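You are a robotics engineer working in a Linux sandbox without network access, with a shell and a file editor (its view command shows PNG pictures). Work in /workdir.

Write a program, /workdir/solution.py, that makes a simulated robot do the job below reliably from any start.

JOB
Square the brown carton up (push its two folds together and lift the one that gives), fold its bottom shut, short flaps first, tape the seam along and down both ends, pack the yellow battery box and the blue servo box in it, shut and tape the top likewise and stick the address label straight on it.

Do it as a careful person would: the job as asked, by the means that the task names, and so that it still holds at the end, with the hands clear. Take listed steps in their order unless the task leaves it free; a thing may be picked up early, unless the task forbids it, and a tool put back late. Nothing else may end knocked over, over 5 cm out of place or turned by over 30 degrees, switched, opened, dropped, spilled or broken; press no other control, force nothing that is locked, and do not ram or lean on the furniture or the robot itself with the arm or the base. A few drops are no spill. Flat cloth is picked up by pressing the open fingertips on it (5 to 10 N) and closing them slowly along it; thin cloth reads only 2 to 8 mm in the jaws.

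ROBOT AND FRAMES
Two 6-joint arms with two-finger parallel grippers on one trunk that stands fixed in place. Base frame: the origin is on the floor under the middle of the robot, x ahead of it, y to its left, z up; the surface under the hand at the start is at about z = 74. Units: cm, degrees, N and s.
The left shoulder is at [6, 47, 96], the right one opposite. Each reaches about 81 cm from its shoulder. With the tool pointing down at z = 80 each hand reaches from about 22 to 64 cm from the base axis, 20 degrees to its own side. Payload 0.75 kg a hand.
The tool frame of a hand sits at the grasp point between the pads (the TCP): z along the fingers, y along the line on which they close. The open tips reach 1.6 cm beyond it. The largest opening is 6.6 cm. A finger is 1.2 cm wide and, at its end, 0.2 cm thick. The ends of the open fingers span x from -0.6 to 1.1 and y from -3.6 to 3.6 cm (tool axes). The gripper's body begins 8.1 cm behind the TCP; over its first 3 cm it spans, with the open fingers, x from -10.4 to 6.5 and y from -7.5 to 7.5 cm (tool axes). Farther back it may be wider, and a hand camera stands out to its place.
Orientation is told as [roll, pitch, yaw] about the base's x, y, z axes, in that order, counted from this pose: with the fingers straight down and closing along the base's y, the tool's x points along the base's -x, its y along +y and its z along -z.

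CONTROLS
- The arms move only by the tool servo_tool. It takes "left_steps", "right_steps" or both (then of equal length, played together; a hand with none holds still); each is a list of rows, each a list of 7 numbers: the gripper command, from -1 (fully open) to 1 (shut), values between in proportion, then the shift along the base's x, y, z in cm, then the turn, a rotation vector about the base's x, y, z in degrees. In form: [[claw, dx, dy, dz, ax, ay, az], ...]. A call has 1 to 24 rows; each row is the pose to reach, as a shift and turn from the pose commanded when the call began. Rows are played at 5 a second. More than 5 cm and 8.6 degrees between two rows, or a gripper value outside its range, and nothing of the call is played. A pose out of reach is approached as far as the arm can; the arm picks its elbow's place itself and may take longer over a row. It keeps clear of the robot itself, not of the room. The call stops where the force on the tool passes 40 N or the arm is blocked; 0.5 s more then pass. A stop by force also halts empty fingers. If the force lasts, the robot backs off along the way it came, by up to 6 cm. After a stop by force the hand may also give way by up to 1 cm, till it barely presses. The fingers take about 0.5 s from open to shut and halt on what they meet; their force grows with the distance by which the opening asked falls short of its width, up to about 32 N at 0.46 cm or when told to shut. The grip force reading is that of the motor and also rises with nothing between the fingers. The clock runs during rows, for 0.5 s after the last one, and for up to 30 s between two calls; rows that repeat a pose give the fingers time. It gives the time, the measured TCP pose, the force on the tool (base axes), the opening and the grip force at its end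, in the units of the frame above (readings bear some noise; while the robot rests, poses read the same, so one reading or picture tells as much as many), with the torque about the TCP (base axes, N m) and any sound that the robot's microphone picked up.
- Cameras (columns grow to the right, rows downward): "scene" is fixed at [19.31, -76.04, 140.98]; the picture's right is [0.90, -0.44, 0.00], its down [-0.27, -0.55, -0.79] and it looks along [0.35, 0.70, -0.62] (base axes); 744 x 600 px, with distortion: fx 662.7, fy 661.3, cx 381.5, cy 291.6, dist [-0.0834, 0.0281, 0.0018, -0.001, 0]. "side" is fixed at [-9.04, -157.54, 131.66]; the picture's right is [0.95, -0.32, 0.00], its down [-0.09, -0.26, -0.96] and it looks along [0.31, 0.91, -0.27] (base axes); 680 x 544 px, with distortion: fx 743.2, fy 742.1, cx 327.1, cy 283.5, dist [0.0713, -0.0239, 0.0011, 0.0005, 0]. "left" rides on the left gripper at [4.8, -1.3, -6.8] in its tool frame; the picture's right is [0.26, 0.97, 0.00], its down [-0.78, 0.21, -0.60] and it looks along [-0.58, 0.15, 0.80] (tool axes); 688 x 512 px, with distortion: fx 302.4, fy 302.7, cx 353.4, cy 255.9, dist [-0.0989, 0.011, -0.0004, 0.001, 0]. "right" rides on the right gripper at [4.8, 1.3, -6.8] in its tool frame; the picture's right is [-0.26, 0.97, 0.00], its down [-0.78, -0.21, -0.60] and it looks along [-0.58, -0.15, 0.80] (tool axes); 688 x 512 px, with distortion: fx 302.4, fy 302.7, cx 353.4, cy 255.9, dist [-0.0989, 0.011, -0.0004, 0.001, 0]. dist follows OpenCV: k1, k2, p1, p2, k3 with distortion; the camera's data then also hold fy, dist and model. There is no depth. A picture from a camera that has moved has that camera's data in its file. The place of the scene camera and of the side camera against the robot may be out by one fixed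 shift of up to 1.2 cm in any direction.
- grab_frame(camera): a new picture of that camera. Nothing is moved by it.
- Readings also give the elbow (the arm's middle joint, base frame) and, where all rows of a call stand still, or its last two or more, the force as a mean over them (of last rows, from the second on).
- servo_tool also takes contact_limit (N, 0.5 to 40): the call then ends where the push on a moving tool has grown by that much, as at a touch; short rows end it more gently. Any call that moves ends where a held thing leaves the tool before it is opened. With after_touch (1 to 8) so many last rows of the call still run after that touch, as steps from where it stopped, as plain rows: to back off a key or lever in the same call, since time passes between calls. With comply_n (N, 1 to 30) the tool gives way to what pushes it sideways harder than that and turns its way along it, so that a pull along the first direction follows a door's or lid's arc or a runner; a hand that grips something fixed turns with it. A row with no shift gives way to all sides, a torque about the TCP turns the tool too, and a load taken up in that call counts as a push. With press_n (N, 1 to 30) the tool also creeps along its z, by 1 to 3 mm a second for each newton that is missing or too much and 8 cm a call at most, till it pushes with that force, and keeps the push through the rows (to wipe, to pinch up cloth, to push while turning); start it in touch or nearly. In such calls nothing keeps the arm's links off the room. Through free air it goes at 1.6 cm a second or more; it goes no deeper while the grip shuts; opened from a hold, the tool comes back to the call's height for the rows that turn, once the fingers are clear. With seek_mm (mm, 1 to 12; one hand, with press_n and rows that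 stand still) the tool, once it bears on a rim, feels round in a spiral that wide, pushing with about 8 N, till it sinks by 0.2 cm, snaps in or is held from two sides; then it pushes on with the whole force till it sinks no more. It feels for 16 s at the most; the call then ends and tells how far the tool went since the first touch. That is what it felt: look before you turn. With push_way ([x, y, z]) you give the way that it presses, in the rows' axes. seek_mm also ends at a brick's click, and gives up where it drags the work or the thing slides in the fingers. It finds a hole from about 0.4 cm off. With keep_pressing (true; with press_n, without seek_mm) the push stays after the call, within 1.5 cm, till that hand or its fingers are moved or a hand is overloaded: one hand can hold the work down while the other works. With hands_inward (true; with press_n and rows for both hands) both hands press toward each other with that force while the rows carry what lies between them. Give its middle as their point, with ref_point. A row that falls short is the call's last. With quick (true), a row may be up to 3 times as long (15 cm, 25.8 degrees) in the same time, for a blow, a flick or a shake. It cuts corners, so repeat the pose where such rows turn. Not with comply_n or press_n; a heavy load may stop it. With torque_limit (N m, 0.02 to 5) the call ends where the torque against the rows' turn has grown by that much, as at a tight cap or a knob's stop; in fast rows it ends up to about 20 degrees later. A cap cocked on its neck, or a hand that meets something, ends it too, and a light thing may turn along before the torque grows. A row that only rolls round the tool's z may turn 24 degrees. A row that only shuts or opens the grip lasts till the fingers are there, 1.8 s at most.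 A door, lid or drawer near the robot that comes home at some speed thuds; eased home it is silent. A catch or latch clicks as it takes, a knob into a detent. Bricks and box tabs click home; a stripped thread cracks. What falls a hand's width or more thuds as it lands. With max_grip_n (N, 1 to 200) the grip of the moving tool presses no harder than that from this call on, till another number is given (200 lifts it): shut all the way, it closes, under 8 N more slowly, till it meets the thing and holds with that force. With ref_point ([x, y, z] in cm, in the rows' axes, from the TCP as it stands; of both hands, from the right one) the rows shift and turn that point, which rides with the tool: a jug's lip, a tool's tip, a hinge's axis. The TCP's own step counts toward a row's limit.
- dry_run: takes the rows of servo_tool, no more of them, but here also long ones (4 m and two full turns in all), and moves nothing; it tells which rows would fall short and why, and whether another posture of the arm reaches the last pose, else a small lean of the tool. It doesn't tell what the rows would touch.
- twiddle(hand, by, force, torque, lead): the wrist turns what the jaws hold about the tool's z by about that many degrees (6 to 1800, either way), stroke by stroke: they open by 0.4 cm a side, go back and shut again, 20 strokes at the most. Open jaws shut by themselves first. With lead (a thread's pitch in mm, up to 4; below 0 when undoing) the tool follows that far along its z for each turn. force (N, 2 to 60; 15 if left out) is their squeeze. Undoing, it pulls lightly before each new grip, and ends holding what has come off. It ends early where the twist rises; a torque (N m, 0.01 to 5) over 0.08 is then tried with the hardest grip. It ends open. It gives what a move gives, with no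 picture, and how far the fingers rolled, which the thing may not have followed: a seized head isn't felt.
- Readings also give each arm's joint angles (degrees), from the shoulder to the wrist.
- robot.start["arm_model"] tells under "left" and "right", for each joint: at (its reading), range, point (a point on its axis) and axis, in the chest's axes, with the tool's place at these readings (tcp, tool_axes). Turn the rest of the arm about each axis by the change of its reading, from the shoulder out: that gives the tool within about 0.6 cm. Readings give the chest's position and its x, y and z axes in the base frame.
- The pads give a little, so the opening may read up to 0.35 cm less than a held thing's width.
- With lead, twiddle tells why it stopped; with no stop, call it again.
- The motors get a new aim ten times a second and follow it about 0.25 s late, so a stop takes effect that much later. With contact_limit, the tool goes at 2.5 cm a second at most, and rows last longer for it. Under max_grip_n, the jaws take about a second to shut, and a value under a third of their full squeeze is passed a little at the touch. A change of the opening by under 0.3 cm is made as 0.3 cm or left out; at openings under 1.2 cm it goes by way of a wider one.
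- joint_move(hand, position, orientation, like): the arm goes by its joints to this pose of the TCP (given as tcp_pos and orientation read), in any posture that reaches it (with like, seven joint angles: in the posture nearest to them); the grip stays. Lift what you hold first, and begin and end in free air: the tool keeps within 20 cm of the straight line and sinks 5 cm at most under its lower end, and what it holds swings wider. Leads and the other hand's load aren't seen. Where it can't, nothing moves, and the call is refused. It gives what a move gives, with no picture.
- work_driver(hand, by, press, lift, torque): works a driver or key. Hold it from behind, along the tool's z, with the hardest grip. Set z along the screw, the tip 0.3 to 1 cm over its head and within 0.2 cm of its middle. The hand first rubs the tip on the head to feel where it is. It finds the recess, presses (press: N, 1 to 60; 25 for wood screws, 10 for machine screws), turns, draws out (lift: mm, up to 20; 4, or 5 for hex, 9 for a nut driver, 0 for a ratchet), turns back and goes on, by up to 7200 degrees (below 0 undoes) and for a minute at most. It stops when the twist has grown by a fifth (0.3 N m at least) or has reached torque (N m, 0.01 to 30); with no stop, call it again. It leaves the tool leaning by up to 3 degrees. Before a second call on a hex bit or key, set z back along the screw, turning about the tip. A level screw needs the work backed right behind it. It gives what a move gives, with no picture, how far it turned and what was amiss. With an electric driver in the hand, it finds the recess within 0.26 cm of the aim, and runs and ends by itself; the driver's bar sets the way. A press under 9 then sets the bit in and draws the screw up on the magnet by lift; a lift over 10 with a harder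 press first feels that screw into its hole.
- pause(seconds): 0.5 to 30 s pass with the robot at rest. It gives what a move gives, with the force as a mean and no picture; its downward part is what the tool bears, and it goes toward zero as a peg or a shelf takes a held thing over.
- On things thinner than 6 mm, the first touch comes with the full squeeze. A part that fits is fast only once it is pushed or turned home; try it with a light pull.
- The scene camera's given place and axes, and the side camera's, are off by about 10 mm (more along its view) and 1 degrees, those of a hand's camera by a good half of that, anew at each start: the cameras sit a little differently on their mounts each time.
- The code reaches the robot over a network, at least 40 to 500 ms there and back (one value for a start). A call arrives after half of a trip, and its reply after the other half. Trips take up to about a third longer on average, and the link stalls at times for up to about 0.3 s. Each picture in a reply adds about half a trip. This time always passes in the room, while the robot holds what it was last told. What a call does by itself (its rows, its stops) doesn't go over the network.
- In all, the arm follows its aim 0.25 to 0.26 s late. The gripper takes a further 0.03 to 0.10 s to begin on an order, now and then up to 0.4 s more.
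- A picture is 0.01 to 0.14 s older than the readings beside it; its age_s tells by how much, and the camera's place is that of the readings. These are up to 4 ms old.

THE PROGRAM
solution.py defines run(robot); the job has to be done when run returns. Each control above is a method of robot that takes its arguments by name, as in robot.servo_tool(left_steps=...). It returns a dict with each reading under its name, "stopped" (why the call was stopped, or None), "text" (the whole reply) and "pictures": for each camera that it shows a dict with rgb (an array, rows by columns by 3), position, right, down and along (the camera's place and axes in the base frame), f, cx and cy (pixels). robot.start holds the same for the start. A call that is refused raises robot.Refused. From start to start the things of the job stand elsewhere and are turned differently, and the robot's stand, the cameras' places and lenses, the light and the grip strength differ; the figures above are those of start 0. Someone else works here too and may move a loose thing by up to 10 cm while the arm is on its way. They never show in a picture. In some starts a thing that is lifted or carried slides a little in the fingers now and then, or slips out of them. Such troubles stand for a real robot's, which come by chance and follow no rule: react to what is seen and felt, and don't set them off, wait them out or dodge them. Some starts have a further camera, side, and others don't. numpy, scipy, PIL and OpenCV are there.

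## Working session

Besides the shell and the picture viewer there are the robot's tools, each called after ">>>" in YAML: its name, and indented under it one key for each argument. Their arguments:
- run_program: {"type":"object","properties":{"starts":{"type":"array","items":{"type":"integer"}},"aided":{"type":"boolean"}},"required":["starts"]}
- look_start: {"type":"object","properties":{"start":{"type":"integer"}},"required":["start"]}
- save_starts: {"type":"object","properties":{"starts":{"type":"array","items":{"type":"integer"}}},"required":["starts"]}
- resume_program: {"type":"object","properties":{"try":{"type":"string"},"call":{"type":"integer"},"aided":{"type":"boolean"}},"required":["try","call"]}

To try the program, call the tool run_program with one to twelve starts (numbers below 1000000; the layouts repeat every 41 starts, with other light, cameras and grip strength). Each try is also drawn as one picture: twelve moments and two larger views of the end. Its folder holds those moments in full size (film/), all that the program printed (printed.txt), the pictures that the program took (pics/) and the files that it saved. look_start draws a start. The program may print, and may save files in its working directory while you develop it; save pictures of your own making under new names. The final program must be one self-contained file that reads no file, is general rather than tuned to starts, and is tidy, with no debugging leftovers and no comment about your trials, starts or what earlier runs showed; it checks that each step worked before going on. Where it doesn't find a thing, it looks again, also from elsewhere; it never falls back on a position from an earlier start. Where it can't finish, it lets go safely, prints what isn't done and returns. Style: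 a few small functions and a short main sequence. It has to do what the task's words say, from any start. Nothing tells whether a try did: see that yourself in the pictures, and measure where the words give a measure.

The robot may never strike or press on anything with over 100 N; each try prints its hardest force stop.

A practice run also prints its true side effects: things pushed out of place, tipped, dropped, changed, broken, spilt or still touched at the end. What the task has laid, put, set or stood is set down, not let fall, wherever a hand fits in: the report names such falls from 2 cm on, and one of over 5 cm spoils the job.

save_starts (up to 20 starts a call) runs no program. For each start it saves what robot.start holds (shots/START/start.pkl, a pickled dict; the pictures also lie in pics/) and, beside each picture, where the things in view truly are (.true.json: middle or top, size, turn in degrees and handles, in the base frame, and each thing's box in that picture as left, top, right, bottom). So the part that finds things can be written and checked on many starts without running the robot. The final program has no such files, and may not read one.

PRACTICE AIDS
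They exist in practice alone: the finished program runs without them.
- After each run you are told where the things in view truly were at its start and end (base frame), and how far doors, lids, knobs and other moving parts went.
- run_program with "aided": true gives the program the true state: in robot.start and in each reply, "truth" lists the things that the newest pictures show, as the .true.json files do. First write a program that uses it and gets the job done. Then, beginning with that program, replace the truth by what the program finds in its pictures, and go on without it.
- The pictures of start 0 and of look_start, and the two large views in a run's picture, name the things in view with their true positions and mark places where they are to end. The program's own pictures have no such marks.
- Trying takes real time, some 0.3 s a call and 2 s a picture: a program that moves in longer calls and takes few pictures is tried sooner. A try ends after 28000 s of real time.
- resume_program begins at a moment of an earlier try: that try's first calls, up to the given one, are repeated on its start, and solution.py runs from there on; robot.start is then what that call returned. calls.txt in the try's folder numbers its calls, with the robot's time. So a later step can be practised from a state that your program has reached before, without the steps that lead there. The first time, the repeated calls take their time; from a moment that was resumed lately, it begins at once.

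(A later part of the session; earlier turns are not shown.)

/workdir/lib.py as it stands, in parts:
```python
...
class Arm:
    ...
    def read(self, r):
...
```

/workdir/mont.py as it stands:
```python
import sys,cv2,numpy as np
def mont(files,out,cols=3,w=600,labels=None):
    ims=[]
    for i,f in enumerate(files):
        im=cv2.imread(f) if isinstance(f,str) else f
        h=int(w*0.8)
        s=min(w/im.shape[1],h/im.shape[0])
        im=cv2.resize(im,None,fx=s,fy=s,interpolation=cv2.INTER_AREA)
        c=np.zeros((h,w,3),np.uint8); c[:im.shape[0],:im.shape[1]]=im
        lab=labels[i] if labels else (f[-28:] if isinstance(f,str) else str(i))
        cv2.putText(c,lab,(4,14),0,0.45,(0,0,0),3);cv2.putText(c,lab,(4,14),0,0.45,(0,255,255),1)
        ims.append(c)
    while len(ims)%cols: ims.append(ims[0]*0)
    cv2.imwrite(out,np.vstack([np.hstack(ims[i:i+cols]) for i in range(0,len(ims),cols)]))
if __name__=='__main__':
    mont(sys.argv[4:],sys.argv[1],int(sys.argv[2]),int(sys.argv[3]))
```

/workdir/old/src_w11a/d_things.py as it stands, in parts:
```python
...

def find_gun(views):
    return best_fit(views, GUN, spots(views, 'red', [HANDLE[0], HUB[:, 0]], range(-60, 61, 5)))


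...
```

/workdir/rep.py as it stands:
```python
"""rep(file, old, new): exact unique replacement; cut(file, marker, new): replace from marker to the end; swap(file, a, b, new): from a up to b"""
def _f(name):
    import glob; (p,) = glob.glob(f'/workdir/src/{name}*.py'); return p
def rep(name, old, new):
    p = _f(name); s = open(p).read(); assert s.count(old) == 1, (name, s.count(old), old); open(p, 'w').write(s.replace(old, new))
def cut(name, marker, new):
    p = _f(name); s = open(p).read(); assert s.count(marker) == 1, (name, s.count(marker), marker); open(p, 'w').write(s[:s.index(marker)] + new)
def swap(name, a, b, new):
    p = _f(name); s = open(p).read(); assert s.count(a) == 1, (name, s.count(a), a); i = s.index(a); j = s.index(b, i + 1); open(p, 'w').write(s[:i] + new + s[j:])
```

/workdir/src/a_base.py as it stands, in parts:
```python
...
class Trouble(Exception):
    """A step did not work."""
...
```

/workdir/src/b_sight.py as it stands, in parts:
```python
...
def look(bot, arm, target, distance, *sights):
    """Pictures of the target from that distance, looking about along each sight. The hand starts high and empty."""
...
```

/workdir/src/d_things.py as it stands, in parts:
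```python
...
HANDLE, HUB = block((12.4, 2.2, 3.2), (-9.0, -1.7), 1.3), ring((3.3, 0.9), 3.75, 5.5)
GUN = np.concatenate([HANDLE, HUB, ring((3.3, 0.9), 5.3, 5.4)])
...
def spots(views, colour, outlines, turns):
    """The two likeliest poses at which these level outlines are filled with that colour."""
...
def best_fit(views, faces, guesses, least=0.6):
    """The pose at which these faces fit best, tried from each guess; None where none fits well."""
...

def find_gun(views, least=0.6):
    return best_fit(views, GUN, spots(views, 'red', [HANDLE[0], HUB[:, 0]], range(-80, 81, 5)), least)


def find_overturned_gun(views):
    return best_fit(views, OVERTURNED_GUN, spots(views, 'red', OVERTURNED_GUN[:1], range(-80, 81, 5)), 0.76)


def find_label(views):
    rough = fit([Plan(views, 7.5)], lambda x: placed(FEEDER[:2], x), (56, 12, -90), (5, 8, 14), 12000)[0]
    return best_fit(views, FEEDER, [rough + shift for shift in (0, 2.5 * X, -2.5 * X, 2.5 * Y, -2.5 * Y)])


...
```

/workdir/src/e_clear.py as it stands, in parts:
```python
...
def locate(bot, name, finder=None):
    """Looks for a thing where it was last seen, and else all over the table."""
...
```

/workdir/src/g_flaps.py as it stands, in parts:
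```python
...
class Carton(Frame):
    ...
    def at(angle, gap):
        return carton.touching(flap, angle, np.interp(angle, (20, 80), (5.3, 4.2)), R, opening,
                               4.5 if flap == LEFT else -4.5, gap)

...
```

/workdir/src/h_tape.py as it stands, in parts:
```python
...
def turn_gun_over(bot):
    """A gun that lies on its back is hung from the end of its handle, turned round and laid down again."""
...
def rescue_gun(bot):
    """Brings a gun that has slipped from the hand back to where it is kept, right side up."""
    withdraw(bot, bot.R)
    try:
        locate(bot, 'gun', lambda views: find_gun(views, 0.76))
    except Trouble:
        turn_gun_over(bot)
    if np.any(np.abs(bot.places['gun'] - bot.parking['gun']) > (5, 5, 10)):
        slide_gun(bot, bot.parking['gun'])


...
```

```bash
cd /workdir && for s in 246 247 248; do echo == $s; awk '/CKPT s1/{f=1} f' runs/127_start$s/log.txt | grep -v "^   fits \[\]" | sed "s/'size.*5.8\], //; s/{'name': 'red tape gun', //" | cut -c1-170 | tail -n +5; done; python3 mont.py v/a.png 4 400 $(ls runs/127_start246/*_side.png runs/127_start248/*_side.png 2>/dev/null | head -16)
```

```text
== 246
'centre': [50.6, -56.0, 93.7], 'yaw': 14.0, 'tilt': 114, 'foot_top_z': [78.4, 109.0], 'handles': [[46.5, -55.2, 102.2]], 'call': 101}
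None
'centre': [46.0, -57.1, 76.7], 'yaw': 12.0, 'tilt': 176, 'foot_top_z': [72.8, 80.7], 'handles': [[36.5, -57.3, 76.1]], 'call': 105}
CKPT s1 call 106 time 296.2
   fits [ 44.42 -53.72  13.  ] 0.30 [0.3 0.3]
   fits [ 45.23 -53.38  11.72] 0.35 [0.32 0.35]
   fits [ 44.87 -51.26  28.68] 0.25 [0.25 0.25]
   fits [ 36.64 -53.84 -93.62] 0.39 [0.28 0.39 0.27 0.32]
   fits [ 37.74 -61.34  51.18] 0.81 [0.29 0.53 0.81 0.64]
MOVED? gun [ 44.87 -57.98   0.86] [ 37.74 -61.34  51.18]
   seen gun [ 37.74 -61.34  51.18] err [-9.08 -4.55] 38.8 z 76.7
   fits [ 44.88 -51.13  25.65] 0.26 [0.26 0.26]
   fits [ 44.36 -53.65  11.06] 0.37 [0.36 0.37]
BUG Traceback (most recent call last):
  File "solution.py", line 2171, in main
    try: extra(bot)
         ~~~~~^^^^^
  File "solution.py", line 2205, in overturn
    rescue_gun(bot); shot(bot, 'rescued'); print(TRUTH['red tape gun'])
    ~~~~~~~~~~^^^^^
  File "solution.py", line 1636, in rescue_gun
    slide_gun(bot, bot.parking['gun'])
    ~~~~~~~~~^^^^^^^^^^^^^^^^^^^^^^^^^
  File "solution.py", line 943, in slide_gun
    was = grip_gun(bot, 0)
  File "solution.py", line 911, in grip_gun
    gun = locate(bot, 'gun', finder)
  File "solution.py", line 871, in locate
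    raise Trouble(f'the {name} thing is not to be seen')
<run_path>.Trouble: the gun thing is not to be seen

[160]  L(-32.8 8.0 24.9) lag(0.2 0.2 -0.6) F(5 6 1) lw=2 lsr=7 C(38.2 -12.7 74.2) -77 t0
END
== 247
'centre': [50.5, -55.3, 94.2], 'yaw': 11.0, 'tilt': 111, 'foot_top_z': [78.9, 109.6], 'handles': [[46.8, -54.3, 102.9]], 'call': 102}
None
'centre': [45.2, -56.8, 76.8], 'yaw': 12.0, 'tilt': 178, 'foot_top_z': [73.4, 80.3], 'handles': [[35.7, -57.0, 76.5]], 'call': 106}
CKPT s1 call 107 time 282.4
   fits [ 47.24 -51.34  17.93] 0.33 [0.33 0.26]
   fits [ 43.89 -50.57  23.34] 0.32 [0.32 0.31]
   fits [ 36.76 -60.43  76.11] 0.38 [0.38 0.32 0.38 0.33]
   fits [ 34.15 -53.77 -89.64] 0.58 [0.54 0.58]
   fits [ 45.88 -56.62  12.07] 1.23 [1.23 0.47 1.23 0.5 ]
   seen gun [ 45.88 -56.62  12.07] err [-0.34 -0.12] -0.9 z 76.7
   fits [ 45.7  -56.72  11.78] 0.98 [0.98 0.97]
'centre': [45.6, -58.4, 76.9], 'yaw': -1.0, 'tilt': 0, 'foot_top_z': [74.0, 79.8], 'handles': [[36.2, -60.0, 76.9]], 'call': 173}
   fits [ 46.53 -58.    -0.19] 0.98 [0.98 0.98]
   seen gun [ 46.53 -58.    -0.19] err [-0.22  0.09] -0.2 z 76.9
   fits [ 46.56 -58.14  -0.4 ] 1.19 [1.19 1.19]
   fits [ 51.44 -29.05  -0.99] 1.06 [1.06 1.06]
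   seen gun [ 51.44 -29.05  -0.99] err [-0.11 -0.04] -1.0 z 76.9
END
== 248
'centre': [52.1, -54.1, 94.7], 'yaw': 13.0, 'tilt': 119, 'foot_top_z': [79.9, 109.5], 'handles': [[47.3, -53.4, 102.9]], 'call': 101}
None
'centre': [45.9, -55.9, 76.8], 'yaw': 13.0, 'tilt': 177, 'foot_top_z': [72.9, 80.6], 'handles': [[36.4, -56.3, 76.2]], 'call': 105}
CKPT s1 call 106 time 288.3
   fits [ 45.29 -52.56  13.06] 0.28 [0.28 0.28]
   fits [ 45.72 -52.88  12.4 ] 0.33 [0.33 0.28]
   fits [ 36.31 -52.52 -92.36] 0.43 [0.21 0.43 0.21 0.3 ]
   fits [ 33.28 -53.37 -17.62] 0.56 [0.56 0.54 0.51 0.49]
   fits [ 45.84 -56.89  11.26] 1.18 [1.18 0.16 1.18 0.18]
   seen gun [ 45.84 -56.89  11.26] err [-0.13 -0.33] -1.0 z 76.7
   fits [ 45.7  -56.89  11.11] 0.93 [0.93 0.91]
'centre': [46.5, -57.5, 76.9], 'yaw': 0.0, 'tilt': 0, 'foot_top_z': [74.0, 79.8], 'handles': [[37.2, -59.2, 76.9]], 'call': 172}
   fits [ 46.57 -58.47  -1.24] 0.96 [0.96 0.96]
   seen gun [ 46.57 -58.47  -1.24] err [ 0.03 -0.3 ] -0.5 z 76.9
   fits [ 46.58 -58.41  -1.28] 1.14 [1.12 1.14]
   fits [ 45.73 -44.28   3.77] 1.03 [1.03 0.22 1.02 0.25]
   seen gun [ 45.73 -44.28   3.77] err [ 0.01 -0.02] 1.5 z 76.9
END
```

View /workdir/v/a.png

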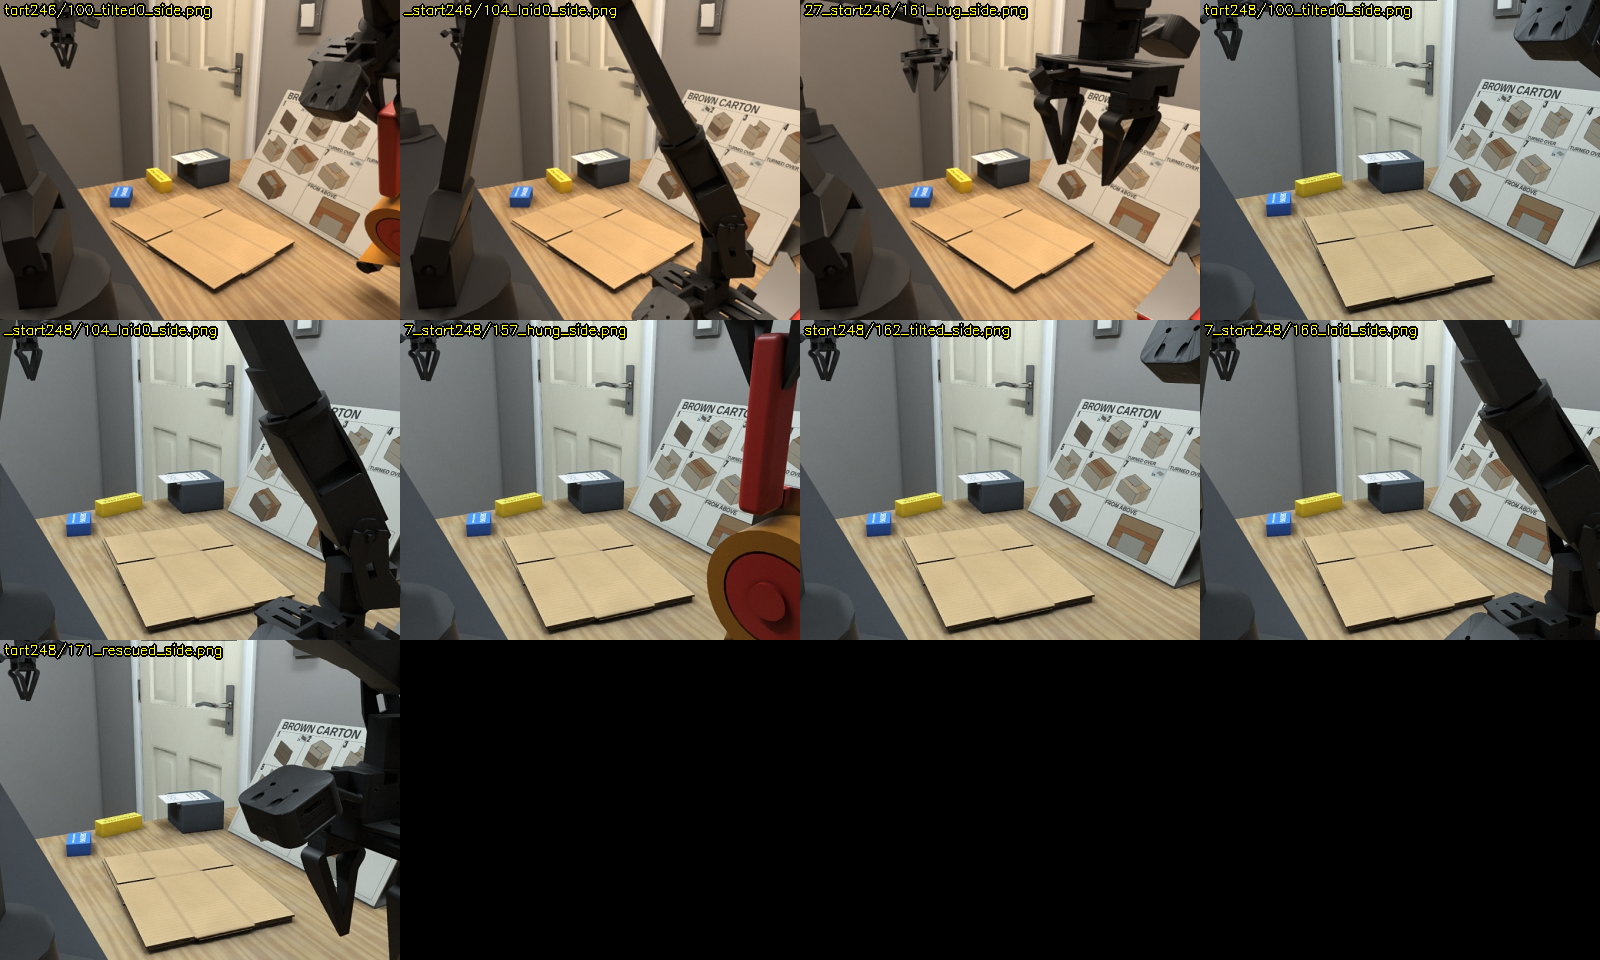

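```bash
cd /workdir && cat > /tmp/p5.py <<'E'
exec(open('/workdir/rep.py').read())
rep('d', '''def find_gun(views, least=0.6):
    return best_fit(views, GUN, spots(views, 'red', [HANDLE[0], HUB[:, 0]], range(-80, 81, 5)), least)
''', '''def find_gun(views):
    return best_fit(views, GUN, spots(views, 'red', [HANDLE[0], HUB[:, 0]], range(-80, 81, 5)))
''')
rep('d', '''range(-80, 81, 5)), 0.76)
''', '''range(-80, 81, 5)), 0.76)


def find_fallen_gun(views):
    pose = find_gun(views)
    return find_overturned_gun(views) if pose is None else pose
''')
rep('h', '''    try:
        locate(bot, 'gun', lambda views: find_gun(views, 0.76))
    except Trouble:
        turn_gun_over(bot)
    if np.any(np.abs(bot.places['gun'] - bot.parking['gun']) > (5, 5, 10)):
''', '''    pose = find_gun(look(bot, bot.R, locate(bot, 'gun', find_fallen_gun).at(0, 0, 2), 32))
    if pose is None:
        turn_gun_over(bot)
    elif np.any(np.abs(pose - bot.parking['gun']) > (5, 5, 10)):
''')
rep('e', "raise Trouble(f'the {name} thing is not to be seen')", "raise Trouble(f'not to be seen: {name}')")
E
python3 /tmp/p5.py; cat src/g_flaps.py
```

```text
# ---------------------------------------------------------------- the standing carton and its flaps

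ON_FLAPS, UPRIGHT = HEIGHT + FLAP, HEIGHT + CARD        # how high its rim stands
RIGHT, FAR, LEFT, NEAR = range(4)                       # its flaps
SHORT_WAY, LONG_WAY = -56, -20      # headings at which the hands reach the short flaps well, and the long ones
HOLD, HOLD_DEPTH = (-4.5, -1.3), 4.0                    # where the left hand holds both long flaps down


def standing_carton(x, rim, taped=False):
    """x: the carton's middle, its heading, the corner angle and the angles of the four upper flaps."""
    faces = tube(x[:, 3], x[:, 4:], np.zeros(4) if rim == ON_FLAPS else None) + (rim - HEIGHT / 2) * UP
    strip = block((LENGTH + 2 * CARD, 4.8, rim + CARD + 0.1))[:int(taped)]
    return np.concatenate([placed(faces, x), placed(strip, x)], 1)


class Carton(Frame):
    """The standing carton as it was seen."""

    def __init__(self, x, rim):
        super().__init__(x[:3])
        self.corner, self.flaps, self.rim = x[3], x[4:], rim

    def outward(self, flap):
        return heading(self.pose[2] - 90 + 180 * (flap // 2) + self.corner * (flap % 2))

    def on_flap(self, flap, angle, radius, along=0.0, gap=0.0):
        """A point on a flap's outer face, or off it by a gap, when the flap is folded in by that angle."""
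        out, (size, height) = self.outward(flap), ((WIDTH, self.rim), (LENGTH, self.rim - CARD))[flap % 2]
        hinge = self.at(0, 0, height) + size / 2 * np.cross(self.outward((flap + 1) % 4), UP)
        return (hinge + along * np.cross(UP, out) + radius * (cos(angle) * UP - sin(angle) * out)
                + (CARD + gap) * (cos(angle) * out + sin(angle) * UP))

    def touching(self, flap, angle, radius, R, opening, along=0.0, gap=0.0):
        """The pose in which a hand's fingertips are at that point."""
        inward = -cos(angle) * self.outward(flap) - sin(angle) * UP
        return self.on_flap(flap, angle, radius, along, gap + extent(R, opening, inward)), R, opening


def read_flaps(views, shape, x, flaps):
    """Tries each of these flaps at all angles, and keeps the one that the pictures bear out best."""
    def merit(x):
        score, count = agreement(views, shape, x, 1)
        return (score(x[None], 2)[0] - 0.45) * count

    for flap in flaps:
        angles = range(-12, 116, 3) if flap in (NEAR, FAR) else range(-21 if flap == LEFT else -12, 92, 3)
        x = max([x] + [np.where(np.arange(8) == 4 + flap, angle, x) for angle in angles], key=merit)
    return x


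def see_standing(bot):
    """Looks at the standing carton, and at those of its upper flaps that show."""
    def shape(x):
        return standing_carton(x, bot.rim, bot.taped)

    folded = min(bot.flaps[[RIGHT, LEFT]])
    shown = [] if bot.taped else [LEFT, RIGHT] if folded > 30 else [LEFT, RIGHT, FAR, NEAR]
    views, frame, doubt = [], Frame(bot.places['carton']), 6.0 * np.isin(range(4), shown)
    make_way(bot, bot.R)
    for reach, sights in ((1.5, [(-0.5, 0.5), (0.5, 0.6)]), (5, [(0, 1)])):
        views += look(bot, bot.R, frame.at(0, 0, bot.rim), 29, *[a * frame.u + b * frame.v - UP for a, b in sights])
        x = fit(views, shape, np.r_[frame.pose, 90, bot.flaps], (reach, reach, 3 * reach, 3, *doubt), int(2000 * reach))[0]
        x, score = fit(views, shape, read_flaps(views, shape, x, shown if folded < 80 else []),
                       (0.3, 0.3, 1, 1, *doubt / 2), 500)
        print('   standing', x, round(score, 2))  #DEV
        tr(bot, 'seen')  #DEV
        if score > 0.68 - reach / 60:
            bot.places['carton'], bot.flaps = x[:3], x[4:].copy()
            return Carton(x, bot.rim)
    raise Trouble('the carton is not to be seen')


def work_place(bot, way):
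    """Where both hands work well on the standing carton, clear of the feeder."""
    place = Frame((36.7, -11.7, way))
    gap = (feeder_corners(bot, place.pose) - (LENGTH / 2, WIDTH / 2)).max(1).min()
    return np.r_[place.at(0, min(0, gap - (5.5 if way == LONG_WAY else 3.5)), 0)[:2], way]


def swing_up(bot, lying, flap):
    """Takes the lying carton by its upper bottom flap and swings it onto its top flaps."""
    def swung(tilt, skew):
        t, ahead = min(tilt / 67, 1), -21.6 * cos(max(tilt, 67) + 42) - WIDTH / 2
        frame = Frame(lying.pose + t * (goal - lying.pose))
        R = turn(frame.u, -np.interp(tilt, (0, 45, 65, 90), (32, 92, 105, 90))) @ tool(frame.v, -UP)
        hinge = frame.at((1 - t) * middle, t * ahead - (1 - t) * HEIGHT / 2,
                         21.6 * sin(tilt + 42) + np.interp(tilt, (0, 15, 50, 67), (0, 1.2, 1.2, 0.4)))
        return hinge - 3 * R[:, 2], R @ turn(Y, skew)

    arm, goal, middle = bot.R, work_place(bot, SHORT_WAY), WIDTH * cos(bot.corner)
    skew = max(range(-25, 26, 5), key=lambda a: min(arm.ease([swung(tilt, a) for tilt in range(0, 91, 3)]), 9) - abs(a) / 9)
    print('   skew', skew)  #DEV
    p, R = swung(0, skew)
    edge = lying.at(middle, -HEIGHT / 2 - 5 * cos(flap), 14.4 - 5 * sin(flap))
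    bot.travel({arm: (edge - 6 * R[:, 2] + 3 * UP, R, OPEN)})
    bot.reach({arm: [(edge - 4 * R[:, 2],)]})
    bot.check(bot.move(arm, p, step=1))
    pinch(bot, arm)
    peek(bot, f'pinched {arm.width} {arm.q}')  #DEV
    bot.places['carton'], bot.rim, bot.flaps = goal, ON_FLAPS, np.array([0, 0, -15.0, 0])
    for tilts in ((5, 10, 15), (22, 30), (40, 50), (58, 67), (73, 79), (85, 90)):  #DEV
        bot.check(bot.go({arm: [swung(a, skew) for a in tilts]}, step=1.2, sweep=4))
        peek(bot, f'tilt {tilts[-1]} {arm.q}')  #DEV
    let_go(bot, arm, 4, height=101)


def stand_up(bot):
    if bot.rim is None:
        swing_up(bot, *square_up(bot))
    try:
        see_standing(bot)
    except Trouble:
        bot.places['carton'], bot.rim = opening_place(bot), None
        raise


def astride(carton, flap, lean, tip=0.0):
    """Tool axes for fingers on both sides of a short flap, leaning outward, and by tip toward the camera."""
    out = carton.outward(flap)
    R = tool(-cos(lean) * UP - sin(lean) * out, out if flap == NEAR else -out)
    return turn(R[:, 1], -tip) @ R


def come_down(bot, goals, height=5):
    bot.travel({arm: (p + height * UP, R, grip) for arm, (p, R, grip) in goals.items()})
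    bot.reach({arm: [goal] for arm, goal in goals.items()})


def pinch(bot, arm):
    if not 0.1 < bot.grip(arm, SHUT) < 0.6:
        raise Trouble('the flap is not in the fingers')


def pushing(carton, flap, angle, gap=0.0):
    """The pose in which the outer finger's pad is on a short flap at that angle."""
    R = astride(carton, flap, 22)
    return carton.on_flap(flap, angle, 4.2 - angle / 140, gap=gap) + (2.3 if flap == FAR else -2.3) * R[:, 1], R, 4.6


def crease(bot, arm, carton, flap):
    """Squeezes a folded short flap to its wall, so that it will stay down. The fingers stay astride the wall."""
    def over(inward, depth, opening, lean=6):
        R = astride(carton, flap, lean, 8)
        return carton.on_flap(flap, 0, -depth, gap=-CARD / 2 - inward) - 1.5 * R[:, 0], R, opening

    bot.check(bot.go({arm: [pushing(carton, flap, a) for a in (90, 60, 40)] + [(arm.aim + 6.5 * UP,)]}, step=1))
    bot.reach({arm: [over(0.5, -6.5, OPEN, 16)]})
    peek(bot, 'over')  #DEV
    bot.check(bot.go({arm: [over(0.3, -1, OPEN, 8), over(0.2, 3.2, OPEN)]}, step=0.6))
    peek(bot, 'down')  #DEV
    bot.grip(arm, 0.8, 18)
    peek(bot, f'closed {arm.width}')  #DEV
    bot.check(bot.go({arm: [over(0.2, 3.2, 2.5), over(1.9, 2.4, 4.6)]}, step=0.6))
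    bot.flaps[flap] = 100


def leave_short_flaps(bot, carton, flaps):
    bot.check(bot.go({arm: [(arm.aim + 0.8 * carton.outward(flap) + UP,), (arm.aim + carton.outward(flap) + 5 * UP,)]
                      for arm, flap in flaps.items()}, step=0.7))
    rise(bot, *flaps, height=TABLE + carton.rim + FLAP + 2)
    peek(bot, 'off')  #DEV


def fold_short_flaps(bot, carton):
    """The right hand holds one short flap and the walls square while the left folds the other; then they swap."""
    def shape(angle):
        return Carton(np.r_[carton.pose, np.interp(angle, (15, 40), (carton.corner, 90)), carton.flaps], carton.rim)

    def holding(angle, opening=SHUT):
        return shape(angle).on_flap(FAR, 0, 3.5, gap=-CARD / 2), astride(shape(angle), FAR, 0), opening

    (L, R), angles, square = bot.arms, range(0, 131, 10), shape(90)
    come_down(bot, {L: pushing(carton, NEAR, min(carton.flaps[NEAR], 0), 1.5), R: holding(0, OPEN)}, 6)
    pinch(bot, R)
    bot.check(bot.go({L: [pushing(shape(a), NEAR, a) for a in angles], R: [holding(a) for a in angles]}, step=0.5))
    peek(bot, 'near')  #DEV
    crease(bot, L, square, NEAR)
    bot.check(bot.go({R: [holding(90, 4.6), pushing(square, FAR, 0, 1)]}, step=0.7))
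    bot.check(bot.go({R: [pushing(square, FAR, a) for a in angles]}, step=0.5))
    peek(bot, 'far')  #DEV
    crease(bot, R, square, FAR)
    leave_short_flaps(bot, square, {L: NEAR, R: FAR})


def refold_short_flap(bot, carton, flap):
    """Folds a short flap again that has come up too far."""
    arm, start = bot.L if flap == NEAR else bot.R, min(carton.flaps[flap], 60)
    make_way(bot, arm)
    come_down(bot, {arm: pushing(carton, flap, start, 1.5)}, 6)
    bot.check(bot.go({arm: [pushing(carton, flap, a) for a in np.linspace(start, 130, 10)]}, step=0.5))
    crease(bot, arm, carton, flap)
    leave_short_flaps(bot, carton, {arm: flap})


def shut_short_flaps(bot):
    for _ in range(4):
        carton = see_standing(bot)
        if min(carton.flaps[[NEAR, FAR]]) > 85:
            return
        carton = place_carton(bot, carton, SHORT_WAY)
        if carton.flaps[FAR] < 20:
            fold_short_flaps(bot, carton)
        else:
            refold_short_flap(bot, carton, min(NEAR, FAR, key=lambda flap: carton.flaps[flap]))
        ck(bot, 'mid')  #DEV
    raise Trouble('the short flaps do not stay down')


def on_long_flap(carton, angle, opening=SHUT):
    """The pose in which the right hand has the right flap between its fingers, at that angle."""
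    R = tool(-cos(angle) * UP - sin(angle) * carton.v, carton.v)
    return carton.on_flap(RIGHT, angle, 3.9, gap=-CARD / 2), R, opening


def take_long_flap(bot, carton):
    come_down(bot, {bot.R: on_long_flap(carton, carton.flaps[RIGHT], OPEN)}, 6)
    pinch(bot, bot.R)


def place_carton(bot, carton, way):
    """Moves the standing carton by its right flap till it is at the work place, turned that way."""
    goal = work_place(bot, way)
    for _ in range(4):
        if np.linalg.norm((carton.pose - goal)[:2]) < 1.3 and abs(carton.pose[2] - way) < 5:
            return carton
        take_long_flap(bot, carton)
        stops = [on_long_flap(Carton(np.r_[pose, carton.corner, carton.flaps], carton.rim), carton.flaps[RIGHT] - 3)
                 for pose in np.linspace(carton.pose, goal, 5)]
        bot.check(bot.go({bot.R: [(p + 0.3 * UP, R) for p, R, _ in stops] + stops[-1:]}, step=1, sweep=3))
        peek(bot, 'turned')  #DEV
        let_go(bot, bot.R, 4, height=TABLE + carton.rim + FLAP + 3)
        bot.places['carton'] = goal
        carton = see_standing(bot)
    raise Trouble('the carton does not follow')


def holding_down(carton, u, v, gap=0.0):
    """The pose in which the left fingertips are on the shut carton at this place."""
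    R = slant(heading(carton.pose[2] - 80), 28) @ FLIP
    return carton.at(u, v, carton.rim + CARD + gap + extent(R, SHUT, -UP)), R, SHUT


def folding(carton, flap, start, R, opening, press):
    """A hand's path that folds a long flap from that angle on, and ends pressing on it."""
    def at(angle, gap):
        return carton.touching(flap, angle, np.interp(angle, (20, 80), (5.3, 4.2)), R, opening,
                               4.5 if flap == LEFT else -4.5, gap)

    return [at(start, 2.5)] + [at(a, np.interp(a, (70, 90), (-0.5, -press))) for a in np.linspace(start, 90, 11)]


def hold_flaps(bot, carton, start):
    """The left hand folds the left flap down from that angle, and goes on across the seam to hold both flaps."""
    path = folding(carton, LEFT, start, holding_down(carton, 0, 0)[1], SHUT, 0)[:-1]
    come_down(bot, {bot.L: path[0]}, 3)
    bot.check(bot.go({bot.L: path + [holding_down(carton, *HOLD, gap) for gap in (0.5, -HOLD_DEPTH)]}, step=0.7))
    bot.L.busy = True
    peek(bot, 'L across')  #DEV


def fold_long_flaps(bot, carton):
    """Each hand folds a long flap while the other steadies the carton. The left one stays, and holds both down."""
    (L, R), astride_edge = bot.arms, blade(-carton.v, 45)
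    left = [(p + OPEN / 2 * astride_edge[:, 1], astride_edge, OPEN)
            for p, _, _ in folding(carton, LEFT, min(carton.flaps[LEFT], 0), astride_edge, SHUT, 2)]
    right = folding(carton, RIGHT, min(carton.flaps[RIGHT], 0), slant(carton.v, 50), OPEN, 1.4)
    if carton.flaps[RIGHT] < 20:
        take_long_flap(bot, carton)
    come_down(bot, {L: left[0]}, 3)
    bot.check(bot.go({L: left}, step=0.7))
    peek(bot, 'L folded')  #DEV
    if carton.flaps[RIGHT] < 20:
        let_go(bot, R, 4)
        bot.check(bot.move(R, R.aim - 6 * carton.v + 2 * UP, free=True))
    come_down(bot, {R: right[0]}, 3)
    bot.check(bot.go({R: right}, step=0.7))
    peek(bot, 'R folds')  #DEV
    bot.flaps[[RIGHT, LEFT]] = 50
    bot.check(bot.go({L: left[-2:3:-1] + [(left[0][0] + 5 * UP,)]}, step=1.5, free=True))
    hold_flaps(bot, carton, 35)
    bot.check(bot.go({R: [(R.aim + 4 * UP - 2 * carton.v,), (R.aim + 12 * UP - 10 * carton.v,)]}, free=True))


def shut_long_flaps(bot):
    """Gives the shut carton, which the left hand holds."""
    carton = see_standing(bot)
    if bot.L.busy: return carton  #DEV
    if bot.taped:
        hold_flaps(bot, carton, 70)
    else:
        fold_long_flaps(bot, place_carton(bot, carton, LONG_WAY) if carton.flaps[RIGHT] < 20 else carton)
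        bot.flaps[[RIGHT, LEFT]] = 89
    carton = see_standing(bot)
    if min(carton.flaps[[RIGHT, LEFT]]) < 75:
        raise Trouble('the long flaps are not shut')
    return carton
```

```bash
cd /workdir && cat src/j_label.py; cat b.sh; cat s.py
```

```text
# ---------------------------------------------------------------- the label

LABEL_GRIP = 3.9        # from its middle toward the end that stands out of the feeder


def take_label(bot):
    """The left fingers pinch the label's free end and draw it off its backing."""
    arm, label = bot.L, locate(bot, 'label')
    R = arm.easier(label.at(0, -LABEL_GRIP, 7.5), blade(label.v, 18))
    bot.travel({arm: (label.at(0, -11, 17), R, 3)})
    bot.reach({arm: [(label.at(0, -8, 7.9),)]})
    label = confirm(bot, arm, lambda x: placed(FEEDER, x), label)
    bot.reach({arm: [(label.at(0, -7, 7.8),), (label.at(0, -LABEL_GRIP, 7.8),)]}, step=0.6)
    bot.grip(arm, SHUT)
    lt(bot, 'shut')  #DEV
    bot.check(bot.go({arm: [(label.at(0, v, height),) for v, height in ((-6, 8.7), (-11, 11), (-14, 14), (-16, 20))]},
                     step=0.6, free=True))
    arm.busy = True


def see_label_hang(bot):
    """How far the label has slid across and along the left fingers, and how far it has turned between them."""
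    def shape(x):
        faces = []
        for across, along, turned, droop in x:
            side, ahead, flat = (R @ turn(Y, turned)).T[[0, 2, 1]]
            fold = p + (across - 3.8) * side + (along + LABEL_GRIP - 1.9) * ahead
            faces.append([face(fold, 7.6 * side, -3.8 * ahead),
                          face(fold, 7.6 * side, 7.6 * (cos(droop) * ahead - np.sign(flat[2]) * sin(droop) * flat))])
        return np.array(faces)

    views = look(bot, bot.R, bot.L.p + 4 * bot.L.R[:, 2], 25, [-0.5, 0.4, -1], [-0.1, 0.8, -1])
    p, R = bot.L.p, bot.L.R
    x, score = fit(views, shape, (0, 0, 0, 14), (0.6, 0.5, 8, 8), 1000, 0.6)
    print('   hang', x, round(score, 2))  #DEV
    cv2.imwrite('hang.png', np.hstack([draw(v, shape(x[None])[0]) for v in views]))  #DEV
    if score < 0.6:
        raise Trouble('the label is not in the fingers')
    return x[:3]


def dabbing(carton, u, gap, opening):
    return carton.at(u, 0, carton.rim + gap), turn(UP, carton.pose[2]) @ DOWN, opening


def lay_label(bot, carton):
    """The label's far end goes down first. The right hand holds it down while the left one slips out from under it."""
    def holding(angle, back=0.0, opening=SHUT):
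        p = carton.at(5.7 - (5.5 + LABEL_GRIP) * cos(angle), 0, carton.rim + (5.5 + LABEL_GRIP) * sin(angle))
        return p - nominal @ [across, 0, along] - back * axes[:, 2], axes, opening

    L, R = bot.arms
    axes = nominal = min((blade(carton.u, 36) @ roll for roll in (np.eye(3), FLIP)), key=lambda a: -a[:, 0] @ L.R[:, 0])
    across = along = 0
    stand_aside(bot, R)
    bot.reach({L: [(point(holding(65)[0], L.aim[2]), axes), holding(65)]}, step=1.5)
    across, along, turned = see_label_hang(bot)
    axes = nominal @ turn(Y, -turned)
    bot.travel({R: (carton.at(6, -8, carton.rim + 12), *dabbing(carton, 0, 0, 4)[1:])})
    bot.reach({L: [holding(60)]})
    bot.check(bot.go({L: [holding(a) for a in range(55, 10, -5)] + [holding(8)]}, step=0.4))
    lt(bot, 'laid', ('side',))  #DEV
    bot.reach({R: [dabbing(carton, 3.8, 5, 4), dabbing(carton, 3.8, 1.2, 4)]})
    bot.check(bot.go({R: [dabbing(carton, u, gap, 4) for u, gap in ((3.8, -0.5), (3.8, 1.2), (0.6, 1.2), (0.6, -0.5))]},
                     step=0.5))
    lt(bot, 'held', ('side',))  #DEV
    bot.check(bot.go({L: [holding(8, 0, 1), holding(8, 0, 1), holding(8, 4, 1)]}, step=0.4))
    lt(bot, 'out', ('side',))  #DEV
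    L.busy = False
    bot.check(bot.move(L, L.aim + 12 * carton.v + 8 * UP, free=True))
    stand_aside(bot, L)
    bot.check(bot.move(R, R.aim + 3 * UP, free=True))


def smooth_label(bot, label):
    """Both fingertips press the label down all over, from its middle outward."""
    arm = bot.R
    bot.reach({arm: [dabbing(label, 0, 4, 2), dabbing(label, 0, 0.5, 2)]})
    bot.check(bot.move(arm, *dabbing(label, 0, -0.1, 2), step=0.5))
    bot.bear(arm, 12)
    depth = label.local(arm.aim)[2] - label.rim
    for opening, u in itertools.product((2, 5.6), (0, -2.5, -4.7, 2.5, 4.7)):
        bot.check(bot.go({arm: [(point(arm.aim, TABLE + label.rim + 1.8),), dabbing(label, u, 1.8, opening),
                                dabbing(label, u, depth, opening)]}, step=0.8))
        tr(bot, 'dab')  #DEV
    rise(bot, arm)


def see_stuck_label(bot, carton):
    """The label's place on the carton, told like the carton's own; None if it is not there."""
    make_way(bot, bot.R)
    views = look(bot, bot.R, carton.at(0, 0, carton.rim), 24, 0.2 * carton.v - UP)
    pose, score = fit(views, lambda x: placed(block((11.4, 7.6, carton.rim))[:1], x), carton.pose, (1.5, 1, 6), 2000, 0.6)
    print('   stuck', carton.local(point(pose, 0))[:2], round(pose[2] - carton.pose[2], 1), round(score, 2))  #DEV
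    return Carton(np.r_[pose, 90, carton.flaps], carton.rim) if score > 0.9 else None


def stick_label(bot):
    carton = see_standing(bot)
    label = see_stuck_label(bot, carton)
    if label is None:
        take_label(bot)
        ck(bot, 'mid')  #DEV
        carton = see_standing(bot)
        lay_label(bot, carton)
        label = see_stuck_label(bot, carton)
    if label is None:
        raise Trouble('the label is not on the carton')
    smooth_label(bot, label)
    if abs(label.pose[2] - carton.pose[2]) > 8:
        print('The label is not straight.')
#!/bin/bash
cd /workdir; cat src/[a-y]_*.py src/z_dev.py "$@" > solution.py; python3 -c "import solution"
"""summary of a run's logs: s.py [run]"""
import sys, glob, re
n = sys.argv[1] if len(sys.argv) > 1 else max(int(d.split('/')[-1].split('_')[0]) for d in glob.glob('/workdir/runs/*'))
for d in sorted(glob.glob(f'/workdir/runs/{int(n):03}_*')):
    try: L = open(d + '/log.txt').read().split('\n')
    except OSError: continue
    print('###', d.split('/')[-1], L[-2][:40]); step = 0; extra = []
    for i, l in enumerate(L):
        if l.startswith('=='): step = int(l.split()[1])
        if l.startswith('FAILED'): print(f'  s{step} {L[i-1][:110]} <- {" ".join(re.findall(r"[a-z_]+", l[10:])[-3:])} {L[i+1].split("]")[0]}]')
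        elif l.startswith('MOVED'): print(f'  s{step}', l[:110])
        elif l.startswith('   slip') and (max(map(abs, map(float, re.findall(r'-?\d+\.\d*', l)[:3]))) > 0.6): print(f'  s{step}', l[:110])
        elif l.startswith('BUG'): print('  BUG', *[x for x in L[i:] if x.strip()][-4:], sep='\n    ')
        elif '![' in l and 'stopped' in l and not ('held thing' in l and step in (5, 10)) and not (i + 2 < len(L) and L[i + 2].startswith('FAILED')): print(f'  s{step}', l.strip()[:110])
        elif '![' in l and 'heard' in l and re.sub(r'rip|heard|[^a-z]', '', l) not in ('', 'snap'): print(f'  s{step}', l.strip()[:110])
        elif l.startswith('   tape'):
            extra.append('/'.join(re.findall(r'-?\d+\.\d', l.split('] [')[1].replace('float64', ''))))
        elif l.startswith('   stuck') and float(l.split()[-1]) > 0.9: extra.append(l.strip())
    def low(tag): 
        v = [float(l.split()[-1]) for l in L if l.startswith('   ' + tag)]; return f'{tag} {min(v):.2f}' if v else ''
    print('  ', 'drags', sum(' dragged' in l for l in L), 'prises', sum(' pinned' in l for l in L), 'pushes', sum('closed in' in l for l in L), 'creases', sum('] closed 0' in l or '] closed 1' in l for l in L), 'snaps', sum(l.count('snap') for l in L), *[low(t) for t in ('standing', 'seat', 'confirm', 'hang')], 'tape', *extra)
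```

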